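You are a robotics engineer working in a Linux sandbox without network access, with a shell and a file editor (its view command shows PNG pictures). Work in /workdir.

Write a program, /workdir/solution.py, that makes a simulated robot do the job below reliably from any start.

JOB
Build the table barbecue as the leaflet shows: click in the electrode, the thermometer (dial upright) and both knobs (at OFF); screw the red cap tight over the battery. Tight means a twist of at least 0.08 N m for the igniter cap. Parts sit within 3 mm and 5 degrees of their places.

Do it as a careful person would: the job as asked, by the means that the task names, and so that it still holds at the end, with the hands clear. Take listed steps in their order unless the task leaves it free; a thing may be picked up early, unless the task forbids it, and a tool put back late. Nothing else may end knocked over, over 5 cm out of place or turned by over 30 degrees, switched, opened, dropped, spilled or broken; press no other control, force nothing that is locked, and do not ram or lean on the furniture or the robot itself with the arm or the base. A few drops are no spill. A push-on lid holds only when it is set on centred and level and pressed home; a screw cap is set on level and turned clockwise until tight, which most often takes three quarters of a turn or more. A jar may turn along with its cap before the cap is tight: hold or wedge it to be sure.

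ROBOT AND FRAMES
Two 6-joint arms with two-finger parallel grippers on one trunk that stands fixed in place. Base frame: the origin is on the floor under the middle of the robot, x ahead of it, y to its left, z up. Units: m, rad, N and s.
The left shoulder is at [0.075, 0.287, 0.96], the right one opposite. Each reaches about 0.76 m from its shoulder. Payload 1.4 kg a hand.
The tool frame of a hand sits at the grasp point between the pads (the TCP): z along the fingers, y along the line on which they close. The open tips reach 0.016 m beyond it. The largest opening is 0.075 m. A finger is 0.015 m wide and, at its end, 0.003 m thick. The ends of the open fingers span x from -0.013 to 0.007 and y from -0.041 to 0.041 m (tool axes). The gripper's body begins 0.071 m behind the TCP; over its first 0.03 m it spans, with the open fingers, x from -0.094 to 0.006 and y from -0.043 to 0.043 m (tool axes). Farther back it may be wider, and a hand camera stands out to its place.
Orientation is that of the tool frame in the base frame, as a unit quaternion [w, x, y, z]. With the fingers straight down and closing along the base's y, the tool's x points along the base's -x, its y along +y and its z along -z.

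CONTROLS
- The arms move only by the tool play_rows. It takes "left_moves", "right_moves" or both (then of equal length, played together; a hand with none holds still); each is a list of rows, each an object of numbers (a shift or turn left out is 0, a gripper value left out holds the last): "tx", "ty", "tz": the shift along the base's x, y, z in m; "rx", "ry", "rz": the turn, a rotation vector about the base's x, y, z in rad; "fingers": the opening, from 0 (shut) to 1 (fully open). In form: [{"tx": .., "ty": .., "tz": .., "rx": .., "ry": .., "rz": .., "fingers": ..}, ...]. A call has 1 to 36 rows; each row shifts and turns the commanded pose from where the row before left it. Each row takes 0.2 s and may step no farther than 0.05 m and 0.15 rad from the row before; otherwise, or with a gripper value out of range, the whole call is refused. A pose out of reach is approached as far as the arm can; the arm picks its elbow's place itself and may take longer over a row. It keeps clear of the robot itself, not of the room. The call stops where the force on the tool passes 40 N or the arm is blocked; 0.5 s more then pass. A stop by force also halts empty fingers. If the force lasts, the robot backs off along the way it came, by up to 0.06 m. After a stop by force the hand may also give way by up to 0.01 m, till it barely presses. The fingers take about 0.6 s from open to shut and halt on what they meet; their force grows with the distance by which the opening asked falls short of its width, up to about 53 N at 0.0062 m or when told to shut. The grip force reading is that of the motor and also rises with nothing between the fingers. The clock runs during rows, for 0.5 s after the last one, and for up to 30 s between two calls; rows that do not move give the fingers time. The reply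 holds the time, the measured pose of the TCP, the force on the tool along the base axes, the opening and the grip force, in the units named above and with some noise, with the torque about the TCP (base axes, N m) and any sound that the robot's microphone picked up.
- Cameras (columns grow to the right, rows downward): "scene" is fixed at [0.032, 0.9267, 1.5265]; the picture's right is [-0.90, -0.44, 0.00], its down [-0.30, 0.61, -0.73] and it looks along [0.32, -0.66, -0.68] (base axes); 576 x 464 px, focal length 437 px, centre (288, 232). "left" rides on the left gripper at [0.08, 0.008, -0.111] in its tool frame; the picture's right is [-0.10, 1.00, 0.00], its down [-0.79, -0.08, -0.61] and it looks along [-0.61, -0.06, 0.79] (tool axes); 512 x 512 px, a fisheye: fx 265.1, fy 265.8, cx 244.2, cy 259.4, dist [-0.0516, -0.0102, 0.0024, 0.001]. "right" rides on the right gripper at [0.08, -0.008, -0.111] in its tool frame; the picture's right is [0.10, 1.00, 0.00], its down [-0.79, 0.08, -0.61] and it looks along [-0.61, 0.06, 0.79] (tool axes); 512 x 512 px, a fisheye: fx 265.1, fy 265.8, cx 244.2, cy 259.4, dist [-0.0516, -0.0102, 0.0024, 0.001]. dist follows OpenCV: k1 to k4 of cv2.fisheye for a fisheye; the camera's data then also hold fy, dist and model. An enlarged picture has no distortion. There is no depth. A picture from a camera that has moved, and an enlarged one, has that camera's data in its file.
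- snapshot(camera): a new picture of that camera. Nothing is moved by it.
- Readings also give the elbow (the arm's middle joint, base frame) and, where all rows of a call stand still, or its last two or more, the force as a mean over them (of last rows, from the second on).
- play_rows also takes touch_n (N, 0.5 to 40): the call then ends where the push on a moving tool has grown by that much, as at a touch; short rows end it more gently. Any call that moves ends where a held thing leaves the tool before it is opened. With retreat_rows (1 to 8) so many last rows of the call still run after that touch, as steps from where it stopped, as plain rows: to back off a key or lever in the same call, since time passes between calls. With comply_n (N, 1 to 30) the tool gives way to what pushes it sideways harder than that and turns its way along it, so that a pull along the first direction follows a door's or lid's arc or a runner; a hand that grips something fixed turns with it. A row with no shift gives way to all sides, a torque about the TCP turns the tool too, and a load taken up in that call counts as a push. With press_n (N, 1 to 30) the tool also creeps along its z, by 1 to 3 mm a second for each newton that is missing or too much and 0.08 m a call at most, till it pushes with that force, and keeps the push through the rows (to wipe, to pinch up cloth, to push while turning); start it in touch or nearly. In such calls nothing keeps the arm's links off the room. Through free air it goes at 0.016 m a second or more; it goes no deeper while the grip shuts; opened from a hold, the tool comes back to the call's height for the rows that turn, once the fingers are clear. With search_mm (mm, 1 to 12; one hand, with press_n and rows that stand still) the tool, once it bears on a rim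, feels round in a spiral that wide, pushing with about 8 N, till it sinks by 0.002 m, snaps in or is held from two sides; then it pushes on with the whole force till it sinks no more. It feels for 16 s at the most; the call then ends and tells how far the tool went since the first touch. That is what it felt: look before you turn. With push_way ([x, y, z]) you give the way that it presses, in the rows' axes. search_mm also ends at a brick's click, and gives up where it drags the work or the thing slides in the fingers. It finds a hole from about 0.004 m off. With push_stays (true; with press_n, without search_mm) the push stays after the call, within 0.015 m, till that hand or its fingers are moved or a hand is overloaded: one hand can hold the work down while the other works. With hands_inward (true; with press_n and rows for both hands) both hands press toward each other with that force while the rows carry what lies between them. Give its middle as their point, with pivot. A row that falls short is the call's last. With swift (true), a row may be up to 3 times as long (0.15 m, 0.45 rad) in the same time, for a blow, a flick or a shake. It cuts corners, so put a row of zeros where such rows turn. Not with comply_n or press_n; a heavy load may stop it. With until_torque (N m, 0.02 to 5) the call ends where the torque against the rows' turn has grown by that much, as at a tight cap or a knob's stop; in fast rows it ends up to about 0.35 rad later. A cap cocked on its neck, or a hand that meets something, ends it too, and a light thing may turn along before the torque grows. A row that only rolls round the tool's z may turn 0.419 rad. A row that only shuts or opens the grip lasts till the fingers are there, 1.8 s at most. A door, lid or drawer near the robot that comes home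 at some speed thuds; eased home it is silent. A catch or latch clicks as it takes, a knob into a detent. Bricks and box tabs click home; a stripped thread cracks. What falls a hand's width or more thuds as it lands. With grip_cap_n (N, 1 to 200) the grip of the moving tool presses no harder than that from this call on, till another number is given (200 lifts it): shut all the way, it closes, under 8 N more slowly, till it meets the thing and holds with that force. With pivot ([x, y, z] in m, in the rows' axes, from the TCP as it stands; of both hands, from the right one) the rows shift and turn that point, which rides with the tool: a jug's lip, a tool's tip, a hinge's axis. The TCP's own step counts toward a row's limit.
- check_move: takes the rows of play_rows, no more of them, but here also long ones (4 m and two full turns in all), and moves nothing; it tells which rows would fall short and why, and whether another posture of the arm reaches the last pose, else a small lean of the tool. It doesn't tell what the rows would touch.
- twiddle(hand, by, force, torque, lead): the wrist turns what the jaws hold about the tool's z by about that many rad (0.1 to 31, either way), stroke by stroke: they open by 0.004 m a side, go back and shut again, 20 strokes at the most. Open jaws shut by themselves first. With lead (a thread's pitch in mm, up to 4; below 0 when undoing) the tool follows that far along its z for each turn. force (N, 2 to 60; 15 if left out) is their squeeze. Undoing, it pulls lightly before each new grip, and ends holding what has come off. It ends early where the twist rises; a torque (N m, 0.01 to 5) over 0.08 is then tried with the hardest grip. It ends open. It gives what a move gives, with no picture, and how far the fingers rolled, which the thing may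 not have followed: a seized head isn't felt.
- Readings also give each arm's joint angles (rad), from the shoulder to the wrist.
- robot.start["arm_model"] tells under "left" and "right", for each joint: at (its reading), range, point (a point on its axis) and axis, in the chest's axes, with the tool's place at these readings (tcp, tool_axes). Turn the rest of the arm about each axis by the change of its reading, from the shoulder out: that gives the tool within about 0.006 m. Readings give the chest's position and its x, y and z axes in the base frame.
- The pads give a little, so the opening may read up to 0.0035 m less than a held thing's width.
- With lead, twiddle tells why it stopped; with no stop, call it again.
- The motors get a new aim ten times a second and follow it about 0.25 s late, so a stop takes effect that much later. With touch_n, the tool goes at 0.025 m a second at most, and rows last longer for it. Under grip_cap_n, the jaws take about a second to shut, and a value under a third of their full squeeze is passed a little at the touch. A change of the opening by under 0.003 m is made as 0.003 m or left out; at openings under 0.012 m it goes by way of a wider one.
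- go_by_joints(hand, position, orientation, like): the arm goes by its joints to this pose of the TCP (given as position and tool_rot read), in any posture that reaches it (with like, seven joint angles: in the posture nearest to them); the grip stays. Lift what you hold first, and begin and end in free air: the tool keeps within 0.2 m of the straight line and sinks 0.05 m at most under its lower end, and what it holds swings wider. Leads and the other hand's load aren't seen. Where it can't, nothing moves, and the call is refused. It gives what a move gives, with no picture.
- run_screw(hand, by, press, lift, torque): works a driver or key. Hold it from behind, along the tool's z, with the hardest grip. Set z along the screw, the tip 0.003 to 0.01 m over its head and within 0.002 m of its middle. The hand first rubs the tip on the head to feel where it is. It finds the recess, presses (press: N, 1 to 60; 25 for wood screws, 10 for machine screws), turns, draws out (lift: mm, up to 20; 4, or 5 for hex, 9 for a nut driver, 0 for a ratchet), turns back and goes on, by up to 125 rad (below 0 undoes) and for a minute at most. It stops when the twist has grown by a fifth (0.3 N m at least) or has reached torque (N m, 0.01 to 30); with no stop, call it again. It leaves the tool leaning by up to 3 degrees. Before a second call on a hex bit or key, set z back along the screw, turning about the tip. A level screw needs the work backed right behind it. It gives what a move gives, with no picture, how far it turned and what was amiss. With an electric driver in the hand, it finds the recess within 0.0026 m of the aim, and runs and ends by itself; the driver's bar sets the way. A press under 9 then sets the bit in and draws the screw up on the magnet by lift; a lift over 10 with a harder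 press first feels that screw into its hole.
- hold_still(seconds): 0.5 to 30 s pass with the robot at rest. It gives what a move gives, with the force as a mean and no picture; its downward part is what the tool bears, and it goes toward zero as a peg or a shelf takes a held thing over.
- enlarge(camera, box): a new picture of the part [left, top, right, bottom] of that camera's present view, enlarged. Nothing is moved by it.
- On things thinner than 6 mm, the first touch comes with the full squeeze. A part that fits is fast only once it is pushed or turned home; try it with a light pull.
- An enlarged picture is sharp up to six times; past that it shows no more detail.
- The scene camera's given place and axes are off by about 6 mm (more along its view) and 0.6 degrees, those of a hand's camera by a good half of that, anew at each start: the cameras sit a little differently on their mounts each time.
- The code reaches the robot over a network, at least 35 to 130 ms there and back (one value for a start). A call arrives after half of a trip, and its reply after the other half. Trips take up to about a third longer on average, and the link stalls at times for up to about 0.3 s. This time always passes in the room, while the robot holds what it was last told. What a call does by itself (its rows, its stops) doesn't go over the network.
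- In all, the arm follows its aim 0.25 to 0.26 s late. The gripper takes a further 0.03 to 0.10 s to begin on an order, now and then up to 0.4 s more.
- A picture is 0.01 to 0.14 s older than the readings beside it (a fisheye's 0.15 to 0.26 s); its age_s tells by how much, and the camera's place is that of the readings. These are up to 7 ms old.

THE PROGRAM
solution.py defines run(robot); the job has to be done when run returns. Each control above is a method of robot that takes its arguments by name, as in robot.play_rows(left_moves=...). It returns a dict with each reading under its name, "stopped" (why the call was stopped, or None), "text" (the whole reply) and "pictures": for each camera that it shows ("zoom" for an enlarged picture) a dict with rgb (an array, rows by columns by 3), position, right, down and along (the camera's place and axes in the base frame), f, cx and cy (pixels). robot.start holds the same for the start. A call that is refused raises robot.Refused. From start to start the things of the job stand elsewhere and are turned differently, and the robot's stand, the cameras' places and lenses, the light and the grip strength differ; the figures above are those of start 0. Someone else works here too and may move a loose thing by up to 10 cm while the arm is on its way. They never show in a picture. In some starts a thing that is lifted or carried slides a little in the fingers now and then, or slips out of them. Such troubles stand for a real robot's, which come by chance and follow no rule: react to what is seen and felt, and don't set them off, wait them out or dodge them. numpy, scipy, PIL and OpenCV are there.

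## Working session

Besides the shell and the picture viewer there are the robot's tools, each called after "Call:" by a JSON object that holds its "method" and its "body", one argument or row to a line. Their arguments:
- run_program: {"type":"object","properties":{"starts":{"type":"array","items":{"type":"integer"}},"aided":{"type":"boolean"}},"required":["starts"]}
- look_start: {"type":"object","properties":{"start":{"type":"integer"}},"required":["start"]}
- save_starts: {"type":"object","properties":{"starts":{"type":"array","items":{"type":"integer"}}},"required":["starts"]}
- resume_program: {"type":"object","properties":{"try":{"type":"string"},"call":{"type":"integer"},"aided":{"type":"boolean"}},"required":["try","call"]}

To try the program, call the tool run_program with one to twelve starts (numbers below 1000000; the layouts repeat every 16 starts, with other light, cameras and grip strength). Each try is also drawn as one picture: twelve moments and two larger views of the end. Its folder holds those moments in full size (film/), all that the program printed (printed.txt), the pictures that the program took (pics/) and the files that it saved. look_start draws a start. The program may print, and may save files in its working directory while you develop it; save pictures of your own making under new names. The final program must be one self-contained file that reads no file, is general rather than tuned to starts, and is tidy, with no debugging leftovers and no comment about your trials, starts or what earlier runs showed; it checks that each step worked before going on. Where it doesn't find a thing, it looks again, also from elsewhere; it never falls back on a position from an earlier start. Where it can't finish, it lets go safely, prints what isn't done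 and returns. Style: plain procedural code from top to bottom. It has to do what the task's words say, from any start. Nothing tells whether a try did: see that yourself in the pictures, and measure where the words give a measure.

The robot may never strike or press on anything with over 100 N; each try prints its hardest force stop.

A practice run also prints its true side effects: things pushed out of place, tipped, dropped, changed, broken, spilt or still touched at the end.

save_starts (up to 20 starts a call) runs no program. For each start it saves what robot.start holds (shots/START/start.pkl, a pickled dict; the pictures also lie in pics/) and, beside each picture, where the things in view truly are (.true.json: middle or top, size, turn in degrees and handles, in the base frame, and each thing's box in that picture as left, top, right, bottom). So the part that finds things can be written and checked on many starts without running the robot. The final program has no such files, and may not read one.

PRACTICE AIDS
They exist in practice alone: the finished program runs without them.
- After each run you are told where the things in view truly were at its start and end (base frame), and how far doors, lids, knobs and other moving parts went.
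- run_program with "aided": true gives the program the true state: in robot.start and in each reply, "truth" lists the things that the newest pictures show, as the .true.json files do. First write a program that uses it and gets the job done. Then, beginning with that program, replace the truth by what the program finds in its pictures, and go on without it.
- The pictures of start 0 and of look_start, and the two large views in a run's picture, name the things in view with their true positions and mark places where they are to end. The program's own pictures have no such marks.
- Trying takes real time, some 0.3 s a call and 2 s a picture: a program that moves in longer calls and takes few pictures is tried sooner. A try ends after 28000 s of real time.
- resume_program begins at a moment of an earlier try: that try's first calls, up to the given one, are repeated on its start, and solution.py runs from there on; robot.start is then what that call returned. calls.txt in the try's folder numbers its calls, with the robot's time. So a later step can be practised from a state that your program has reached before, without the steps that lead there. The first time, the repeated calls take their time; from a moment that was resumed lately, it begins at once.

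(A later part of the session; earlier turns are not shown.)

```bash
cd /workdir && cat src/a_base.py src/b_mesh.py src/c_models.py
```

```text
"""Builds the table barbecue with two soft arms, guided by the hand cameras."""
import functools
import itertools

import cv2
import numpy as np
from scipy.spatial import ConvexHull
from scipy.spatial.transform import Rotation

cv2.setNumThreads(1)
MM = 0.001
DEG = np.pi / 180
UP = np.array([0.0, 0.0, 1.0])

# ---------------------------------------------------------------- poses


def rot_x(a):
    c, s = np.cos(a), np.sin(a)
    return np.array([[1, 0, 0], [0, c, -s], [0, s, c]])


def rot_y(a):
    c, s = np.cos(a), np.sin(a)
    return np.array([[c, 0, s], [0, 1, 0], [-s, 0, c]])


def rot_z(a):
    c, s = np.cos(a), np.sin(a)
    return np.array([[c, -s, 0], [s, c, 0], [0, 0, 1]])


def rot(vector):
    return cv2.Rodrigues(np.asarray(vector, float))[0]


def rotvec(R):
    return Rotation.from_matrix(R).as_rotvec()


def pose(R=np.eye(3), p=(0, 0, 0)):
    T = np.eye(4)
    T[:3, :3] = R
    T[:3, 3] = p
    return T


def shift(x, y, z):
    return pose(p=(x, y, z))


def spin(a):
    return pose(rot_z(a))


def raised(T, height):
    return shift(0, 0, height) @ T


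def inverse(T):
    return np.linalg.inv(T)


def carry(T, points):
    """Points moved by a pose, or by each of a stack of poses."""
    moved = np.atleast_2d(points) @ np.swapaxes(T[..., :3, :3], -1, -2) + T[..., None, :3, 3]
    return moved if np.ndim(points) > 1 else moved[..., 0, :]


def nudge(T, step):
    """T shifted by step[:3] and turned by step[3:] about its origin, both in the outer axes."""
    return pose(rot(step[3:]) @ T[:3, :3], T[:3, 3] + step[:3])


def step_to(A, B):
    """The step for which nudge(A, step) is B."""
    return np.r_[B[:3, 3] - A[:3, 3], rotvec(B[:3, :3] @ A[:3, :3].T)]


def skew(v):
    return np.array([[0, -v[2], v[1]], [v[2], 0, -v[0]], [-v[1], v[0], 0]])


def norm(v):
    return np.linalg.norm(v, axis=-1)


def unit(v):
    return v / (norm(v)[..., None] + 1e-12)


def wrap(a):
    return (a + np.pi) % (2 * np.pi) - np.pi


def yaw_of(T):
    return np.arctan2(T[1, 0] - T[0, 1], T[0, 0] + T[1, 1])


def tilt_of(T):
    return np.arccos(np.clip(T[..., 2, 2], -1, 1))


def pointing(yaw, pitch=0.0):
    """The tool's axes with the fingers down and the camera at the back of this heading, tipped ahead by pitch."""
    return rot_z(yaw) @ rot_y(-pitch) @ np.diag([-1.0, 1.0, -1.0])


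# ---------------------------------------------------------------- meshes (given in mm)

PAINTS = {"table": (140, 142, 140), "green": (62, 104, 76), "grey": (125, 130, 135), "steel": (135, 133, 128),
          "brass": (150, 115, 35), "black": (35, 36, 38), "iron": (50, 50, 52), "white": (215, 215, 205),
          "red": (165, 45, 42), "blue": (30, 60, 125), "brown": (95, 82, 64), "wood": (110, 78, 60),
          "beech": (185, 140, 85), "hand": (58, 60, 64), "lime": (70, 150, 80)}
PAINT_NUMBER = {name: i for i, name in enumerate(PAINTS)}


def tones(rgb):
    """Lightness and two tints on a log scale, so that steps do not depend on exposure or colour cast."""
    v = np.log(np.asarray(rgb, np.float32) + 14)
    r, g, b = v[..., 0], v[..., 1], v[..., 2]
    return np.stack([(r + g + b) / 3, 2 * (r - g), 2 * (b - (r + g) / 2)], -1)


PAINT_TONES = tones(list(PAINTS.values()))


def loft(rings, paint, closed=False):
    """Skin over anticlockwise outlines; paint names one colour, or one for each band."""
    rings = np.asarray(rings, float)
    count, k = rings.shape[:2]
    bands = count if closed else count - 1
    paints = [paint] * bands if isinstance(paint, str) else paint
    faces = [(i * k + j, i * k + (j + 1) % k, (i + 1) % count * k + (j + 1) % k, (i + 1) % count * k + j)
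             for i in range(bands) for j in range(k)]
    colours = [paints[i] for i in range(bands) for _ in range(k)]
    if not closed:
        for j in range((k - 1) // 2):
            quad = (j, j + 1, k - 2 - j, k - 1 - j)
            faces += [quad[::-1], tuple((count - 1) * k + q for q in quad)]
            colours += [paints[0], paints[-1]]
    return rings.reshape(-1, 3), np.array(faces), [PAINT_NUMBER[c] for c in colours]


def lathe(profile, paint, x=0, y=0, closed=False, sides=24):
    a = np.arange(sides) * 2 * np.pi / sides
    return loft([np.c_[x + r * np.cos(a), y + r * np.sin(a), np.full(sides, z)] for r, z in profile], paint, closed)


def outline(hx, hy, z, radius=0, x=0, y=0):
    """A rectangle with these half sizes, with round corners if it has a radius."""
    turns = np.linspace(0, np.pi / 2, 5) if radius else [0]
    return [(x + sx * (hx - radius) + radius * np.cos(a + k * np.pi / 2),
             y + sy * (hy - radius) + radius * np.sin(a + k * np.pi / 2), z)
            for k, (sx, sy) in enumerate([(1, 1), (-1, 1), (-1, -1), (1, -1)]) for a in turns]


def block(x, y, hx, hy, z0, z1, paint):
    return loft([outline(hx, hy, z0, 0, x, y), outline(hx, hy, z1, 0, x, y)], paint)


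def prism(section, y0, y1, paint):
    """An anticlockwise (x, z) section drawn out along y."""
    return loft([[(x, y, z) for x, z in section] for y in (y1, y0)], paint)


def turned(piece, R, offset=(0, 0, 0)):
    return piece[0] @ R.T + offset, piece[1], piece[2]


def solid(pieces):
    """One mesh in metres, with its edges; an edge is marked where the surface folds or changes colour."""
    starts = np.cumsum([0] + [len(p[0]) for p in pieces])
    points = np.vstack([p[0] for p in pieces]) * MM
    faces = np.vstack([p[1] + s for p, s in zip(pieces, starts)])
    paint = np.concatenate([p[2] for p in pieces])
    corners = points[faces]
    normals = unit(np.cross(corners[:, 2] - corners[:, 0], corners[:, 3] - corners[:, 1]))
    sides = {}
    for f, quad in enumerate(faces.tolist()):
        for a, b in zip(quad, quad[1:] + quad[:1]):
            if a != b:
                sides.setdefault((min(a, b), max(a, b)), []).append(f)
    edges = np.array([(a, b, f[0], f[-1]) for (a, b), f in sides.items()])
    f, g = edges[:, 2], edges[:, 3]
    marked = ((normals[f] * normals[g]).sum(1) < 0.85) | (paint[f] != paint[g])
    return dict(points=points, faces=faces, paint=paint, normals=normals, edges=edges, marked=marked)


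def shell(pieces, spacing=8):
    """Convex pieces for keeping clear: the planes of each, and dots along their edges."""
    planes = [np.unique(ConvexHull(points * MM).equations.round(5), axis=0) for points, _, _ in pieces]
    dots = [np.linspace(points[a], points[b], 2 + int(norm(points[a] - points[b]) / spacing))
            for points, faces, _ in pieces for quad in faces for a, b in zip(quad, np.roll(quad, 1)) if a < b]
    dots = np.vstack(dots) * MM
    kept = np.unique(np.rint(dots / (0.3 * spacing * MM)), axis=0, return_index=True)[1]
    return dict(planes=np.vstack(planes).astype(np.float32), starts=np.cumsum([0] + [len(p) for p in planes[:-1]]),
                dots=dots[kept], low=dots.min(0), high=dots.max(0))


def clearance(points, bodies, enough=0.03):
    """The least distance, up to enough, of each set of points (..., n, 3) from bodies given as (shell, pose)."""
    flat = points.reshape(-1, 3).astype(np.float32)
    least = np.full(len(flat), enough, np.float32)
    for body, T in bodies:
        corners = carry(T, np.stack(np.meshgrid(*zip(body["low"], body["high"])), -1).reshape(-1, 3))
        near, back = np.arange(len(flat)), inverse(T).astype(np.float32)
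        for k in (2, 1, 0):
            column = flat[near, k]
            near = near[(column < corners[:, k].max() + enough) & (column > corners[:, k].min() - enough)]
        for first in range(0, len(near), 4000):
            some = near[first:first + 4000]
            heights = body["planes"][:, :3] @ carry(back, flat[some]).T + body["planes"][:, 3:]
            least[some] = np.minimum(least[some], np.maximum.reduceat(heights, body["starts"]).min(0))
    return least.reshape(points.shape[:-1]).min(-1)


# ---------------------------------------------------------------- the hand's shape, in the tool's axes

# z, then the edges in x, then the inner and the outer face beyond half the opening
FINGER = [(-65, -89.3, 6, 4.1, 23.4), (-55, -81.2, 6.1, 3.5, 24.9), (-40, -54.2, 6.2, 2.6, 18.9),
          (-25, -39.1, 6.3, 1.6, 12.5), (-12, -28.1, 6.4, 0.8, 7.3), (0, -17.4, 6.5, 0.5, 5.25), (14, -4, 6.5, 0.1, 3),
          (16, -3, 4.5, 0, 2.2)]
WIDEST = 0.075
WRIST_PIECES = [block(-44, 0, 50, 43, -101, -66, "hand"), lathe([(31, -215), (31, -101)], "hand", -44, sides=8),
                block(35, 0, 50, 8, -138, -124, "hand"), block(90, 0, 16, 22, -142, -106, "hand")]


def finger_pieces(gap, first=0, last=len(FINGER)):
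    rings = np.array([[(b, o, z), (a, o, z), (a, i, z), (b, i, z)] for z, a, b, i, o in FINGER[first:last]], float)
    rings[..., 1] += gap / MM / 2
    return [loft(rings, "hand"), loft(rings[:, ::-1] * (1, -1, 1), "hand")]


@functools.cache
def hand_shape(gap):
    fingers = finger_pieces(gap, 0, 3) + finger_pieces(gap, 2, 5) + finger_pieces(gap, 4)
    body = shell(fingers + WRIST_PIECES, 18)
    body["dots"] = np.vstack([body["dots"][body["dots"][:, 2] < -0.03], shell(fingers[2:], 7)["dots"]])
    return dict(mesh=solid(finger_pieces(gap) + WRIST_PIECES[:2]), shell=body,
                hull=body["dots"][ConvexHull(body["dots"]).vertices])


def hand_at(gap):
    return hand_shape(round(float(min(gap, WIDEST)) * 2, 3) / 2)


# ---------------------------------------------------------------- the things, each upright on z = 0


def tube(profile, paint, height, sides=16):
    return turned(lathe(profile, paint, sides=sides), rot_x(-np.pi / 2), (0, 0, height))


def firebox_pieces():
    """The panel is at -y; the origin lies under the middle of the box."""
    body = loft([outline(125.5, 81.4, 27, 10.4), outline(130.5, 86, 104, 12.4), outline(136, 91, 104, 16.4),
                 outline(136, 91, 108, 16.4), outline(130, 85, 108, 10.4), outline(130, 85, 115, 10.4),
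                 outline(126, 81.1, 118, 6.4), outline(126, 81.1, 97.5, 6.4), outline(120, 75, 97.5, 1),
                 outline(120, 75, 29.5, 1)], ["green"] * 6 + ["grey"] * 3)
    walls = [block(0, 0, 126, 82, 0, 29.5, "green")]
    fittings = [block(0, -121.8, 125, 30.2, 46, 95, "green"),
                lathe([(10.7, 95), (10.7, 99.8), (7.3, 99.8), (7.3, 95)], "black", 0, -122, sides=16),
                lathe([(5.9, 29.5), (5.9, 39.3)], "steel", -52, 0, sides=16),
                lathe([(2, 39.3), (2, 47), (1, 49)], "brass", -52, 0, sides=10)]
    for s in (-1, 1):
        walls += [loft([outline(3, 82, 29.5, 0, s * 123), outline(5.2, 86, 97.5, 0, s * 125.2)], "green"),
                  block(0, s * 80.5, 126, 5.5, 29.5, 97.5, "green"),
                  block(s * 128, 0, 2, 85, 97.5, 118, "green"), block(0, s * 83, 130, 2, 97.5, 118, "green"),
                  block(s * 131, 0, 5, 91, 103, 108, "green"), block(0, s * 86, 136, 5, 103, 108, "green")]
        fittings += [lathe([(2.6, 95), (2.6, 106.7), (1.4, 109.2)], "brass", s * 80, -122, sides=12),
                     lathe([(3.3, 41), (3.3, 48.6), (2.1, 51.6)], "brass", s * 80, -57, sides=12),
                     lathe([(2.25, 41), (2.25, 49.2), (1.1, 51.7)], "steel", s * 80, 57, sides=8),
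                     block(0, s * 72.4, 120, 3.3, 68.6, 68.7, "steel")]
        for e in (-1, 1):
            fittings += [block(s * 80, e * 57.1, 10.8, 8.9, 29.5, 41, "grey"),
                         block(s * 25.9, 1.1 + e * 53.9, 6.4, 1.25, 29.5, 37.6, "steel"),
                         block(s * 31.1, 1.1 + e * 48.7, 1.25, 6.4, 29.5, 37.6, "steel")]
            fittings += [prism([(e * x, 81.4), (e * x - 3, 77.4), (e * x - 3, 68.7), (e * x + 3, 68.7), (e * x + 3, 77.4)],
                               s * 72.4 - 3.3, s * 72.4 + 3.3, "steel") for x in (29.1, 50.9, 109.1)]
    return [body] + fittings, walls + fittings


def stand_pieces():
    foot = block(0, 0, 57, 204, 0, 95, "beech")
    leaflet = turned(block(0, 0, 1.5, 204, 0, 290, "white"), rot_y(0.32), (-60, 0, 95))
    behind = prism([(-65, 0), (60, 0), (60, 375), (25, 375), (-65, 95)], -210, 210, "beech")
    return [foot, leaflet], [behind]


def rack_pieces():
    wood = block(0, 0, 25, 55, 0, 24, "beech")
    return [wood] + [lathe([(r, 24), (r, 24.1)], "black", 0, y, sides=12) for r, y in ((2.5, -29), (7, 31))], [wood]


def electrode_pieces():
    return ([lathe([(5.7, 0), (6.2, 0.6), (6.2, 20.8), (3, 23.9)], "white", sides=20),
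             lathe([(1, 23.9), (1, 28.9)], "grey", sides=6)],
            [lathe([(6.4, 0), (6.4, 21), (1, 29)], "white", sides=12)])


def cup_pieces():
    return ([loft([outline(26.4, 48.6, 0, 7), outline(28, 49.5, 22, 7), outline(27, 48.5, 22, 6),
                   outline(25.5, 47.7, 3, 6)], "steel")], [block(0, 0, 28, 49.5, 0, 22, "steel")])


def burner_pieces():
    """The brass end is at -y."""
    rings = [lathe([(outer, 0), (outer, 2.5), (inner, 2.5), (inner, 0)], "steel", 0, y, True, 16)
             for outer, inner, y in ((9.6, 4.8, -57), (9.3, 3.3, 57))]
    body = tube([(5.5, -46), (7.5, -44.1), (8.7, -44), (8.7, -27.2), (7.5, -27.1), (7.5, 46.6), (5.5, 48.6)],
                ["brown", "brass", "brass", "brass", "brown", "brown"], 14.2)
    return (rings + [block(0, 0, 9.9, 48.5, 0, 6.6, "brown"), body],
            [block(0, 0, 10, 48.5, 0, 23, "brown"), block(0, 0, 9.6, 66.5, 0, 3, "steel")])


def tent_pieces():
    roof = [(0, 22), (-25, 9.6), (-25, 0), (-22.5, 0), (-22.5, 7), (0, 18.5), (22.5, 7), (22.5, 0), (25, 0), (25, 9.6)]
    points, faces, paint = prism(roof, -74, 74, "brown")
    ends = np.array([(0, 1, 4, 5), (1, 2, 3, 4), (5, 6, 9, 0), (6, 7, 8, 9)])
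    faces = np.vstack([faces[:10], ends[:, ::-1], ends + 10])
    return [(points, faces, paint[:1] * len(faces))], [prism(roof[:3] + roof[-2:], -74, 74, "brown")]


def grate_pieces():
    ends = [block(0, s * 76.3, 62, 3.2, 0, 13, "iron") for s in (-1, 1)]
    bars = [block(x, 0, 2.4, 73.1, 0.8, 12.8, "iron") for x in (-59.7, -48.4, -37, -11.4, 0, 11.4, 37, 48.4, 59.7)]
    return ends + bars, ends + [block(x, 0, 13.8, 73.1, 0, 13, "iron") for x in (-48.4, 0, 48.4)]


def knob_pieces():
    """The white mark points along +y."""
    return ([lathe([(17, 0), (17, 4.3), (14, 4.3), (14.2, 22)], "black"), block(0, 7.6, 1.6, 6, 22, 22.3, "white")],
            [lathe([(17.5, 0), (17.5, 4.3)], "black", sides=12), lathe([(15, 4.3), (15, 22.3)], "black", sides=12)])


def battery_pieces():
    return ([lathe([(7, 0), (7, 33.6), (7, 48.6)], ["blue", "white"], sides=20),
             lathe([(2.7, 48.6), (2.7, 50)], "steel", sides=12)], [lathe([(7.2, 0), (7.2, 50)], "blue", sides=12)])


def cap_pieces():
    return [lathe([(14.9, 4.3), (14.9, 24)], "red")], [lathe([(15.3, 0), (15.3, 24)], "red", sides=12)]


def hood_pieces():
    """The thermometer's hole is at -y."""
    dome = loft([outline(134.5, 89.5, 0, 9), outline(134.5, 89.5, 16.7, 9), outline(125.4, 80.7, 47.3, 9),
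                 outline(118.9, 72.5, 56.9, 9), outline(113.8, 66.5, 62.5, 9), outline(108.8, 61.5, 63.7, 9)], "green")
    fittings = [lathe([(11.7, 63.7), (11.7, 69), (2.5, 69), (2.5, 63.7)], ["steel", "steel", "black"], 0, -36.4, sides=16),
                block(0, 12, 61, 9, 88, 106, "wood")]
    fittings += [lathe([(5.5, 63.7), (5.5, 88)], "steel", s * 49, 12, sides=10) for s in (-1, 1)]
    return [dome] + fittings, [dome] + fittings


def thermometer_pieces():
    """The top of the dial is at +y."""
    arc = [(r * np.cos(a), r * np.sin(a)) for r, way in ((16.1, 1), (13.9, -1)) for a in np.linspace(0.81, 1.55, 4)[::way]]
    return ([lathe([(2.2, 0), (2.2, 24.2)], "steel", sides=10),
             lathe([(20, 24.2), (20, 34.2), (18.4, 36), (17, 36), (16.99, 36)], ["steel", "steel", "steel", "black"]),
             turned(block(7.6, 0, 6.1, 0.55, 36, 36.1, "red"), rot_z(-2.4)),
             lathe([(1.55, 36), (1.55, 36.2)], "white", sides=8),
             loft([[(x, y, z) for x, y in arc] for z in (36, 36.1)], "lime")],
            [lathe([(2.5, 0), (2.5, 24)], "steel", sides=6), lathe([(20.3, 24), (20.3, 36)], "steel", sides=16)])


def pad_middle(pitch, overlap):
    """The point of the pad that lies this far over the lowest point of a finger that is tipped by pitch."""
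    x, z = np.meshgrid(np.arange(-14, 7, 0.2), np.arange(-10, 16.1, 0.2))
    levels, back, front = np.array(FINGER)[:, :3].T
    pad = np.stack([x, 0 * x, z], -1)[(x >= np.interp(z, levels, back)) & (x <= np.interp(z, levels, front))]
    heights = pad @ pointing(0, pitch)[2]
    return pad[abs(heights - heights.min() - overlap) < 0.2].mean(0) * MM


def grips(points, yaws, pitches, overlap, width, tilt=0, roll=0, price=0):
    """Ways to hold a thing by these points as it lies tilted by tilt; the fingertips pass the point by overlap."""
    ways = []
    for pitch in pitches:
        pad = pad_middle(pitch * DEG, overlap)
        for (point, extra), yaw in itertools.product(points, yaws):
            R = rot_y(-tilt * DEG) @ rot_x(roll * DEG) @ pointing(yaw * DEG, pitch * DEG)
            point = np.array(point) * MM
            ways.append((pose(R, point - R @ pad), point, width * MM, price + extra + (pitch / 50) ** 2))
    return ways


def kind(pieces, turns=1, rests=(np.eye(4),)):
    """turns is the order of its symmetry about z; rests are the poses in which it can lie on the table."""
    return dict(mesh=solid(pieces[0]), shell=shell(pieces[1]), turns=turns, rests=rests)


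def part(pieces, turns, ways, slack, squeeze, rests=(np.eye(4),)):
    """A thing to be handled: the ways to hold it, how much wider the fingers open, and their force."""
    facts = kind(pieces, turns, rests)
    tools, points, widths, costs = map(np.array, zip(*ways))
    return dict(facts, tools=tools, points=points, widths=widths, costs=costs, slack=slack * MM, squeeze=squeeze)


def lying(tilt, height, middle=0):
    return raised(pose(rot_y(tilt * DEG)), height * MM) @ shift(0, 0, -middle * MM)


def along(reach, height, price):
    return [((0, y, height), price * (y / reach) ** 2) for y in np.linspace(-reach, reach, 5)]


ROUND = 24
LEANS, AROUND, ALONG, ACROSS = range(-40, 51, 5), range(0, 360, 15), (0, 180), (90, 270)
KINDS = {}


def describe_kinds():
    upright = np.eye(4)
    dial = [((0, 0, 30), 0)]
    handle = [((x, 12, 97), (x / 15) ** 2) for x in (-10, 0, 10)]
    KINDS.update(
        firebox=kind(firebox_pieces()), stand=kind(stand_pieces()), rack=kind(rack_pieces()),
        electrode=part(electrode_pieces(), ROUND, grips([((0, 0, 14), 0)], [0], LEANS, 7, 12)
                       + grips([((0, 0, 12), 0)], ALONG, LEANS, 4.6, 12, 90), 12, 30, (upright, lying(90, 6, 12))),
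        cup=part(cup_pieces(), 2, grips(along(24, 16, 0.5), ACROSS, LEANS, 8, 55)
                 + grips([((0, 48.5, 16), 0)], ALONG, LEANS, 6, 1, price=2), 14, 6),
        burner=part(burner_pieces(), 1, grips(along(22, 4.8, 0.6), ACROSS, LEANS, 3.6, 19.8), 14, 30),
        tent=part(tent_pieces(), 2, grips(along(30, 6, 0.8), ACROSS, LEANS, 4.8, 50), 14, 25),
        grate=part(grate_pieces(), 2, grips(along(10, 8, 1), ACROSS, LEANS, 6.5, 27.6), 15, 50),
        knob=part(knob_pieces(), 1, grips([((0, 0, 15), 0)], AROUND, range(-40, 41, 10), 8, 28.4), 16, 40),
        battery=part(battery_pieces(), ROUND, grips([((0, 0, 44), 0)], [0], LEANS, 5.5, 14)
                     + grips([((0, 0, 30), 0)], ALONG, LEANS, 5.5, 14, 90), 16, 25, (upright, lying(90, 7, 25))),
        cap=part(cap_pieces(), ROUND, grips([((0, 0, 16), 0)], [0], LEANS, 8, 30), 14, 20),
        hood=part(hood_pieces(), 1, grips(handle, ALONG, range(-60, 61, 5), 13, 18)
                  + grips(handle, ALONG, LEANS, 12, 24, roll=40, price=1), 20, 50),
        thermometer=part(thermometer_pieces(), ROUND, grips(dial, [0], range(-60, 76, 5), 6, 40)
                         + grips(dial, ALONG, range(-25, 16, 5), 7, 40, 90, price=1)
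                         + grips(dial, [0], LEANS, 4.8, 40, 180), 14, 30,
                         (lying(52, 0.9), lying(90, 20, 30), lying(180, 36))))
```

```bash
cd /workdir && cat src/d_fit.py src/e_arm.py src/f_world.py
```

```text
# ---------------------------------------------------------------- fitting meshes to pictures


def project(lens, X):
    """Pixels of points that are given in the camera's axes."""
    if "dist" not in lens:
        return X[..., :2] / np.maximum(X[..., 2:], 1e-4) * lens["f"] + (lens["cx"], lens["cy"])
    r = np.hypot(X[..., 0], X[..., 1]) + 1e-12
    t = np.arctan2(r, X[..., 2])
    bent = t * np.polyval(list(lens["dist"])[::-1] + [1], t * t)
    return X[..., :2] * (bent / r)[..., None] * (lens["f"], lens["fy"]) + (lens["cx"], lens["cy"])


def rays(lens, pixels):
    """Unit directions, in the camera's axes, of these pixels."""
    v = (np.asarray(pixels, float) - (lens["cx"], lens["cy"])) / (lens["f"], lens.get("fy", lens["f"]))
    if "dist" not in lens:
        return unit(np.concatenate([v, np.ones_like(v[..., :1])], -1))
    bent = norm(v) + 1e-12
    t = bent
    for _ in range(8):
        t = bent / np.polyval(list(lens["dist"])[::-1] + [1], np.minimum(t * t, 2))
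    return np.concatenate([v * (np.sin(t) / bent)[..., None], np.cos(t)[..., None]], -1)


def in_picture(lens, pixels, border=4):
    height, width = lens["rgb"].shape[:2]
    inside = ((pixels > border) & (pixels < (width - border, height - border))).all(-1)
    if "dist" in lens:
        inside &= norm(pixels - (lens["cx"], lens["cy"])) < 1.0 * lens["f"] - border
    return inside


def sample(image, pixels):
    at = (pixels - 0.5).astype(np.float32)
    return cv2.remap(image, at[..., 0], at[..., 1], cv2.INTER_LINEAR, borderMode=cv2.BORDER_REPLICATE)


def first_hits(directions, bodies):
    """Distance, paint, normal and body number of what each ray meets first; bodies are (mesh, pose in the camera)."""
    count = len(directions)
    depth, paint, normal, body = np.full(count, 9.0), np.zeros(count, int), np.zeros((count, 3)), np.full(count, -1)
    d = directions.astype(np.float32)
    for number, (mesh, T) in enumerate(bodies):
        points = carry(T, mesh["points"])
        middle = (points.max(0) + points.min(0)) / 2
        ratio = norm(points - middle).max() / norm(middle)
        near = np.flatnonzero(d @ unit(middle) > (np.sqrt(1 - ratio ** 2) if ratio < 1 else -1))
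        if not len(near):
            continue
        normals = mesh["normals"] @ T[:3, :3].T
        corners = points[mesh["faces"]]
        offset = (normals * corners[:, 0]).sum(1)
        front = np.flatnonzero(offset < 0)
        corners = unit(corners[front])
        centre = unit(corners.sum(1))
        spread = (corners * centre[:, None]).sum(2).min(1)
        ray, face = np.nonzero(d[near] @ centre.T.astype(np.float32) > (spread - 1e-6).astype(np.float32))
        ray = near[ray]
        walls = np.cross(corners, np.roll(corners, -1, 1))
        inside = (np.einsum("ij,ikj->ik", directions[ray], walls[face]) <= 1e-12).all(1)
        ray, face = ray[inside], front[face[inside]]
        far = offset[face] / np.minimum((directions[ray] * normals[face]).sum(1), -1e-9)
        order = np.argsort(-far)
        order = order[far[order] < depth[ray[order]]]
        ray, face = ray[order], face[order]
        depth[ray], paint[ray], normal[ray], body[ray] = far[order], mesh["paint"][face], normals[face], number
    return depth, paint, normal, body


def edge_points(lens, mesh, T, others, spacing):
    """Points on the visible edges of a mesh at pose T in the camera, with the step in tone expected across them."""
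    X = carry(T, mesh["points"])
    facing = ((mesh["normals"] @ T[:3, :3].T) * X[mesh["faces"][:, 0]]).sum(1) < 0
    a, b, f, g = mesh["edges"].T
    edge = np.flatnonzero((facing[f] != facing[g]) | (mesh["marked"] & facing[f]))
    A, B = X[a[edge]], X[b[edge]]
    length = np.r_[0, np.cumsum(norm(unit(A) - unit(B)) * lens["f"])]
    at = np.arange(spacing / 2, length[-1], spacing)
    k = np.searchsorted(length, at) - 1
    share = (at - length[k]) / (length[k + 1] - length[k])
    P = A[k] + share[:, None] * (B[k] - A[k])
    pixel = project(lens, P)
    keep = in_picture(lens, pixel) & (P[:, 2] > 0.01)
    k, share, P, pixel = k[keep], share[keep], P[keep], pixel[keep]
    along = unit(project(lens, P + 1e-4 * unit(B[k] - A[k])) - pixel)
    across = along[:, ::-1] * (-1, 1)
    directions = np.vstack([unit(P), rays(lens, pixel - 1.2 * across), rays(lens, pixel + 1.2 * across)])
    depth, paint, normal, body = (np.split(v, 3) for v in first_hits(directions, [(mesh, T)] + others))
    far = norm(P)
    seen = depth[0] > far - 0.6 * MM
    for side in (1, 2):
        seen &= (body[side] <= 0) | (depth[side] > far - 3 * MM)
    seen &= (paint[1] != paint[2]) | ((normal[1] * normal[2]).sum(1) < 0.9) | (abs(depth[1] - depth[2]) > 3 * MM)
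    step = PAINT_TONES[paint[2]] - PAINT_TONES[paint[1]]
    step[:, 0] = np.sign(step[:, 0]) * np.maximum(abs(step[:, 0]) - 0.45, 0)
    return dict(P=P[seen], pixel=pixel[seen], across=across[seen], step=step[seen], edge=edge[k][seen],
                share=share[seen])


def picture_tones(lens):
    if "tones" not in lens:
        lens["tones"] = tones(cv2.GaussianBlur(lens["rgb"].astype(np.float32), (0, 0), 0.7))
    return lens["tones"]


def nearby_edges(lens, points, reach, most=5):
    """Offsets (px) and strengths (0 to 1) of the picture's best edges across each point."""
    offsets = np.arange(-reach - 1.5, reach + 2)
    across = points["across"][:, None]
    line = points["pixel"][:, None] + offsets[None, :, None] * across
    profile = sum(sample(picture_tones(lens), line + k * across[..., ::-1] * (1, -1)) for k in (-2, 0, 2)) / 3
    slope = np.diff(profile, axis=1)
    size = norm(points["step"])
    signed = np.maximum((slope * unit(points["step"])[:, None]).sum(2), 0)
    answer = np.where(size[:, None] > 0.3, signed, norm(slope))
    left, mid, right = answer[:, :-2], answer[:, 1:-1], answer[:, 2:]
    peak = (mid > left) & (mid >= right) & in_picture(lens, line[:, 1:-2], 2)
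    place = np.arange(-reach, reach + 1) + 0.5 * (right - left) / np.maximum(2 * mid - left - right, 1e-6)
    faint = (0.016 + 0.045 * np.minimum(size, 1))[:, None]
    strength = peak * mid ** 2 / (mid ** 2 + faint ** 2) * (0.6 + 0.4 * mid / (mid.max(1, keepdims=True) + 1e-9))
    best = np.argsort(-strength, 1)[:, :most]
    return np.take_along_axis(place, best, 1), np.take_along_axis(strength, best, 1)


def pixel_motion(lens, points, C, origin):
    """How each point moves across its edge (px) for a step of the body about origin; C is the camera's pose."""
    P = points["P"]
    pull = np.stack([((project(lens, P + 1e-5 * e) - points["pixel"]) * points["across"]).sum(1)
                     for e in np.eye(3)], 1) / 1e-5 @ C[:3, :3].T
    return np.hstack([pull, np.cross(carry(C, P) - origin, pull)])


def coarse_search(J, place, strength, blur):
    """The shift, in units of the prior, at which most points meet an edge: a narrowing random search."""
    pick = np.random.default_rng(0)
    if len(J) > 260:
        some = pick.choice(len(J), 260, replace=False)
        J, place, strength = J[some], place[some], strength[some]
    span = int(abs(place[strength > 0]).max(initial=1)) + 4
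    grid = np.arange(-span, span + 0.5, 0.5)
    mean, root, best = np.zeros(J.shape[1]), np.eye(J.shape[1]), np.zeros(J.shape[1])
    for _ in range(7):
        width = max(blur, 0.2 * np.median(norm(J @ root)))
        table = (strength[..., None] * np.exp(-0.5 * ((grid - place[..., None]) / width) ** 2)).max(1)
        tries = np.vstack([best, mean + pick.standard_normal((500, len(mean))) @ root.T])
        cell = np.clip(np.rint((tries @ J.T + span) * 2), 0, len(grid) - 1).astype(int)
        score = table[np.arange(len(J)), cell].mean(1) - 0.004 * (tries ** 2).sum(1)
        elite = tries[np.argsort(-score)[:30]]
        best, mean = elite[0], elite.mean(0)
        root = np.linalg.cholesky(1.3 * np.cov(elite.T).reshape(len(mean), -1) + 0.08 * root @ root.T)
    return best


def fit(views, mesh, T, spread, others=(), rounds=3, search=True):
    """Fits a mesh to pictures. views are (lens, camera pose), others (mesh, pose), all in one frame.

    The columns of spread are the steps of T that are as likely as one standard deviation. The result holds the pose,
    the information that the pictures gave about it, the share of edge points that found an edge and their number."""
    start, z = T, np.zeros(spread.shape[1])
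    result = dict(T=T, info=np.zeros((6, 6)), pull=np.zeros(6), score=0.0, count=0, z=z)
    for turn in range(rounds):
        wide = search and turn < max(1, rounds - 2)
        J, place, strength = [], [], []
        for lens, C in views:
            back = inverse(C)
            size = norm(np.ptp(mesh["points"], axis=0)) / norm((back @ T)[:3, 3]) * lens["f"]
            points = edge_points(lens, mesh, back @ T, [(m, back @ S) for m, S in others],
                                 np.clip(size / (25 if wide else 50), 2, 9))
            if len(points["P"]) < 6:
                continue
            J.append(pixel_motion(lens, points, C, T[:3, 3]))
            doubt = np.percentile(norm(J[-1] @ spread), 80) * (2.6 if turn == 0 else 1)
            found = nearby_edges(lens, points, int(np.clip(doubt, 5, 60)) if wide else 5)
            place.append(found[0])
            strength.append(found[1])
        if not J:
            return dict(result, score=0.0, count=0)
        J, place, strength = np.vstack(J), np.vstack(place), np.vstack(strength)
        A = J @ spread
        weight = min(1.0, 120 / len(J)) / 0.7 ** 2
        if wide:
            shrink = 0.4 ** turn
            dz = coarse_search(A * shrink, place, strength, 1.2) * shrink
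        else:
            dz = np.zeros_like(z)
        for width in (2.0, 1.5, 1.2, 1.0, 1.0, 1.0):
            miss = place - (A @ dz)[:, None]
            match = strength * np.exp(-0.5 * (miss / width) ** 2)
            best = match.argmax(1)[:, None]
            w, aim = np.take_along_axis(match, best, 1)[:, 0], np.take_along_axis(place, best, 1)[:, 0]
            dz = np.linalg.solve(A.T * w @ A * weight + np.eye(len(z)), A.T @ (w * aim) * weight - z)
        z = z + dz
        T = nudge(start, spread @ z)
        result = dict(T=T, info=J.T * w @ J * weight, pull=J.T @ (w * (aim - A @ dz)) * weight,
                      score=w.mean(), count=len(w), z=z)
    return result


# ---------------------------------------------------------------- the arms

HANDS = ("left", "right")
ARMS = {hand: dict(errors=np.zeros(18), lead=np.zeros(6)) for hand in HANDS}
ZEROS, SAG, SLOP, FOOT = slice(0, 6), slice(6, 9), slice(9, 15), slice(15, 18)
SIDE = {"left": -1.0, "right": 1.0}
JOINT_LOW = np.array([-2.583, -1.536, 0.035, -1.536, 0.035, -2.059])
JOINT_HIGH = np.array([3.019, 2.059, 3.054, 1.536, 3.107, 2.059])
SHOULDER, UPPER_ARM, FOREARM, WRIST = 0.02, 0.264, np.array([-0.06, 0, 0.245]), 0.074
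WRIST_TO_TCP = np.array([0.044, 0, 0.1663])


def other(hand):
    return HANDS[hand == "left"]


def arm_base(hand):
    return np.array([0.06, -0.3 * SIDE[hand], 0.96]) + ARMS[hand]["errors"][FOOT]


def arm_chain(hand, q):
    """A point on each joint's axis, the axes and the tool's pose."""
    s = SIDE[hand]
    R1 = rot_z(s * q[0])
    R4 = R1 @ rot_y(q[1] + q[2] + q[3])
    R5 = R4 @ rot_x(s * q[4])
    R = R5 @ rot_y(q[5]) @ [[1, 0, 0], [0, 0, s], [0, -s, 0]]
    points = np.cumsum([arm_base(hand), R1[:, 0] * SHOULDER, (R1 @ rot_y(q[1]))[:, 2] * UPPER_ARM,
                        R1 @ rot_y(q[1] + q[2]) @ FOREARM, R4[:, 2] * WRIST, np.zeros(3)], 0)
    axes = np.array([s * UP, R1[:, 1], R1[:, 1], R1[:, 1], s * R4[:, 0], R5[:, 1]])
    return points, axes, pose(R, points[5] + R @ WRIST_TO_TCP)


def forward(hand, q):
    return arm_chain(hand, q)[2]


def joint_motion(hand, q, point):
    """The step of a point of the tool (in the base frame) for a turn of each joint."""
    points, axes, _ = arm_chain(hand, q)
    return np.vstack([np.cross(axes, point - points).T, axes.T])


def joints_for(hand, T):
    """Joint angles (elbow up) for one tool pose or a stack of them; NaN where the arm is too short."""
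    s = SIDE[hand]
    R = T[..., :3, :3]
    w = T[..., :3, 3] - R @ WRIST_TO_TCP - arm_base(hand)
    swing = np.arctan2(w[..., 1], w[..., 0])
    c, n = np.cos(swing)[..., None], np.sin(swing)[..., None]
    outward, sideways = c * R[..., 0, :] + n * R[..., 1, :], c * R[..., 1, :] - n * R[..., 0, :]
    q5 = np.arccos(np.clip(s * sideways[..., 2], -1, 1))
    q6 = np.arctan2(s * sideways[..., 0], sideways[..., 1])
    pitch = np.arctan2(outward[..., 2], R[..., 2, 2]) % (2 * np.pi)
    r = np.hypot(w[..., 0], w[..., 1]) - SHOULDER - WRIST * np.sin(pitch)
    u = w[..., 2] - WRIST * np.cos(pitch)
    fore = norm(FOREARM)
    cosine = (r * r + u * u - UPPER_ARM ** 2 - fore ** 2) / (2 * UPPER_ARM * fore)
    bend = np.arccos(np.where(abs(cosine) < 1, cosine, np.nan))
    q2 = np.arctan2(r, u) - np.arctan2(fore * np.sin(bend), UPPER_ARM + fore * np.cos(bend))
    q3 = bend + np.arctan2(-FOREARM[0], FOREARM[2])
    return np.stack([s * swing, q2, q3, pitch - q2 - q3, q5, q6], -1)


def forearm_points(hand, q):
    """Points along the middle of the forearm, for one posture or a stack of them."""
    def reach(angle, x, z):
        return np.stack([x * np.cos(angle) + z * np.sin(angle), z * np.cos(angle) - x * np.sin(angle)], -1)

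    length = np.linspace(0, FOREARM[2], 6)
    flat = (SHOULDER, 0) + reach(q[..., 1:2], 0, UPPER_ARM) + reach(q[..., 1:2] + q[..., 2:3], FOREARM[0], length)
    swing = SIDE[hand] * q[..., :1]
    return arm_base(hand) + np.stack([flat[..., 0] * np.cos(swing), flat[..., 0] * np.sin(swing), flat[..., 1]], -1)


def joint_room(q):
    """How far (rad) a posture is from the nearest joint stop and from a straight elbow."""
    room = np.minimum(np.minimum(q - JOINT_LOW, JOINT_HIGH - q).min(-1), (q[..., 2] - 0.5) / 2)
    return np.where(np.isnan(room), -1, room)


# ---------------------------------------------------------------- what is believed: one Kalman filter over all frames
#
# Every node has a parent, a pose T in it and six places in the filter. An arm has eighteen: the zero error of each
# joint, the sag of three of them under the arm's weight, the present play in each, and the shift of its foot.

NODES = {}
BELIEF = {"cov": np.zeros((0, 0))}
ZERO_ERROR = np.array([0.5, 0.45, 0.6, 3.3, 1.7, 3.6]) * DEG
PLAY = np.array([0.07, 0.1, 0.12, 0.15, 0.15, 0.2]) * DEG


def new_places(sigmas):
    old = len(BELIEF["cov"])
    BELIEF["cov"] = np.pad(BELIEF["cov"], (0, len(sigmas)))
    BELIEF["cov"][old:, old:] = np.diag(np.square(sigmas))
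    return np.arange(old, old + len(sigmas))


def doubt(across, height, tilt, turn):
    """The spread of a pose, from mm and degrees."""
    return np.diag([across * MM, across * MM, height * MM, tilt * DEG, tilt * DEG, turn * DEG])


def set_node(name, parent, T, spread, **facts):
    """Enters a node, or gives it a new pose that owes nothing to its past."""
    node = NODES.setdefault(name, {})
    if "places" not in node:
        node["places"] = new_places(np.zeros(6))
    node.update(parent=parent, T=T, **facts)
    places = node["places"]
    BELIEF["cov"][places] = 0
    BELIEF["cov"][:, places] = 0
    loosen(name, spread)


def loosen(name, spread):
    places = NODES[name]["places"]
    BELIEF["cov"][np.ix_(places, places)] += spread @ spread.T


def note_pose(hand, read):
    """Enters the tool's pose as the motors tell it; the play in the joints is forgotten as they move."""
    arm = ARMS[hand]
    q = joints_for(hand, shift(*arm["errors"][FOOT]) @ read)
    if np.isnan(q).any():
        q = arm["encoders"]
    moved = abs(q - arm.get("q", q))
    kept = np.exp(-moved.max() / 0.25 - moved / 0.08)
    play = arm["places"][SLOP]
    arm["errors"][SLOP] *= kept
    BELIEF["cov"][play] *= kept[:, None]
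    BELIEF["cov"][:, play] *= kept
    BELIEF["cov"][play, play] += PLAY ** 2 * (1 - kept ** 2)
    arm["q"] = q


def note_readings(reply):
    for hand in HANDS:
        w, x, y, z = reply[hand + "_tool_rot"]
        ARMS[hand].update(read=pose(Rotation.from_quat([x, y, z, w]).as_matrix(), reply[hand + "_position"]),
                          encoders=np.delete(reply[hand + "_joint angles"], 2), gap=reply[hand + "_finger_gap"],
                          force=np.array(reply.get(hand + "_mean force", reply[hand + "_force"])),
                          torque=np.array(reply[hand + "_wrist_torque"]), squeeze=reply[hand + "_gripper_force"])
        note_pose(hand, ARMS[hand]["read"])


def joint_errors(hand, q):
    """True less read joint angles at this posture, and their dependence on the arm's places in the filter."""
    points, axes, T = arm_chain(hand, q)
    weights = np.array([points[2], points[3], carry(T, [-0.04, 0, -0.13])])
    levers = np.cross(weights[None] - points[1:4, None], -UP) @ axes[1]
    sag = (levers * np.triu(np.ones((3, 3)))) @ [12, 10, 10] - [5, 4, 0]
    share = np.hstack([np.eye(6), np.eye(6)[:, 1:4] * sag, np.eye(6), np.zeros((6, 3))])
    return share @ ARMS[hand]["errors"], share


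def true_joints(hand):
    return ARMS[hand]["q"] + joint_errors(hand, ARMS[hand]["q"])[0]


def lever(offset):
    """Carries a step over to a point that lies this far off."""
    L = np.eye(6)
    L[:3, 3:] = -skew(offset)
    return L


def both(R):
    return np.kron(np.eye(2), R)


def trace(name):
    """A node's pose in the base frame, and how it steps with each place of the filter."""
    J = np.zeros((6, len(BELIEF["cov"])))
    if name is None:
        return np.eye(4), J
    if name in ARMS:
        arm = ARMS[name]
        error, share = joint_errors(name, arm["q"])
        T = forward(name, arm["q"] + error)
        J[:, arm["places"]] = joint_motion(name, arm["q"] + error, T[:3, 3]) @ share
        J[:3, arm["places"][FOOT]] = np.eye(3)
        return T, J
    node = NODES[name]
    P, J = trace(node["parent"])
    T = P @ node["T"]
    J = lever(T[:3, 3] - P[:3, 3]) @ J
    J[:, node["places"]] += both(P[:3, :3])
    return T, J


def where(name):
    if name in NODES:
        return where(NODES[name]["parent"]) @ NODES[name]["T"]
    return np.eye(4) if name is None else forward(name, true_joints(name))


def relative(name, base):
    """The pose of a node in the base frame, and how it steps against another node."""
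    (T, J), (B, K) = trace(name), trace(base)
    return T, J - lever(T[:3, 3] - B[:3, 3]) @ K


def reparent(name, parent):
    node = NODES[name]
    T, H = relative(name, parent)
    back = inverse(where(parent))
    A = np.eye(len(BELIEF["cov"]))
    A[node["places"]] = both(back[:3, :3]) @ H
    BELIEF["cov"] = A @ BELIEF["cov"] @ A.T
    node.update(parent=parent, T=back @ T)


def root_of(cov):
    values, vectors = np.linalg.eigh(cov + np.eye(6) * 1e-12)
    return vectors * np.sqrt(np.maximum(values, 1e-12))


def apply_change(change):
    for node in NODES.values():
        node["T"] = nudge(node["T"], change[node["places"]])
    for arm in ARMS.values():
        arm["errors"] += change[arm["places"]]


def absorb(name, base, found, info, pull=np.zeros(6)):
    """Takes in that a node stands at the pose found, if base stands where it is believed to, with this information."""
    P, before = BELIEF["cov"], where(base)
    total = np.zeros(len(P))
    for _ in range(3):
        T, H = relative(name, base)
        moved = where(base) @ inverse(before)
        turn = both(moved[:3, :3])
        now = turn @ info @ turn.T
        gain = P @ H.T @ np.linalg.inv(np.eye(6) + now @ H @ P @ H.T)
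        change = gain @ (turn @ pull + now @ (step_to(T, moved @ found) + H @ total)) - total
        apply_change(change)
        total += change
    P = P - gain @ now @ H @ P
    BELIEF["cov"] = (P + P.T) / 2


def spread_against(name, base):
    H = relative(name, base)[1]
    return root_of(H @ BELIEF["cov"] @ H.T)


def take_fit(name, base, result, floor=doubt(0.2, 0.2, 0.15, 0.15)):
    """Absorbs a fit, but trusts it no further than the mesh is true."""
    damp = np.linalg.inv(np.eye(6) + result["info"] @ floor @ floor.T)
    absorb(name, base, result["T"], damp @ result["info"], damp @ result["pull"])


def camera_pose(lens):
    axes = np.array([lens["right"], lens["down"], lens["along"]]).T
    return pose(Rotation.from_matrix(axes).as_matrix(), lens["position"])


def begin_belief(start):
    """Straight ahead of its shoulder a tool stands about where it is read, however far the joints are off."""
    for arm in ARMS.values():
        arm["places"] = new_places(np.r_[ZERO_ERROR, [0.1 * DEG] * 3, PLAY, [2.5 * MM] * 3])
    note_readings(start)
    for hand, arm in ARMS.items():
        ahead = arm_base(hand) + (0.32, 0, -0.06)
        motion = joint_motion(hand, joints_for(hand, pose(pointing(0), ahead)), ahead)
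        A = np.eye(len(BELIEF["cov"]))
        A[np.ix_(arm["places"][FOOT], arm["places"][ZEROS])] = -motion[:3]
        BELIEF["cov"] = A @ BELIEF["cov"] @ A.T
        lens = start["pictures"][hand]
        arm.update(mount=inverse(arm["read"]) @ camera_pose(lens), lens=lens)
        set_node(hand + " camera", hand, arm["mount"], doubt(3.5, 3.5, 0.35, 0.35))
    set_node("table", None, shift(0, 0, 0.74), doubt(0, 3, 0, 0))


def things(*kinds):
    return [name for name, node in NODES.items() if "kind" in node and (not kinds or node["kind"] in kinds)]


def kind_of(name):
    return KINDS[NODES[name]["kind"]]


def holder_of(name):
    return NODES[name]["parent"] if NODES[name]["parent"] in HANDS else None


def load_of(hand):
    return next((name for name in things() if holder_of(name) == hand), None)


def middle_of(name):
    return carry(where(name), (kind_of(name)["shell"]["low"] + kind_of(name)["shell"]["high"]) / 2)


def table_height():
    return NODES["table"]["T"][2, 3]
```

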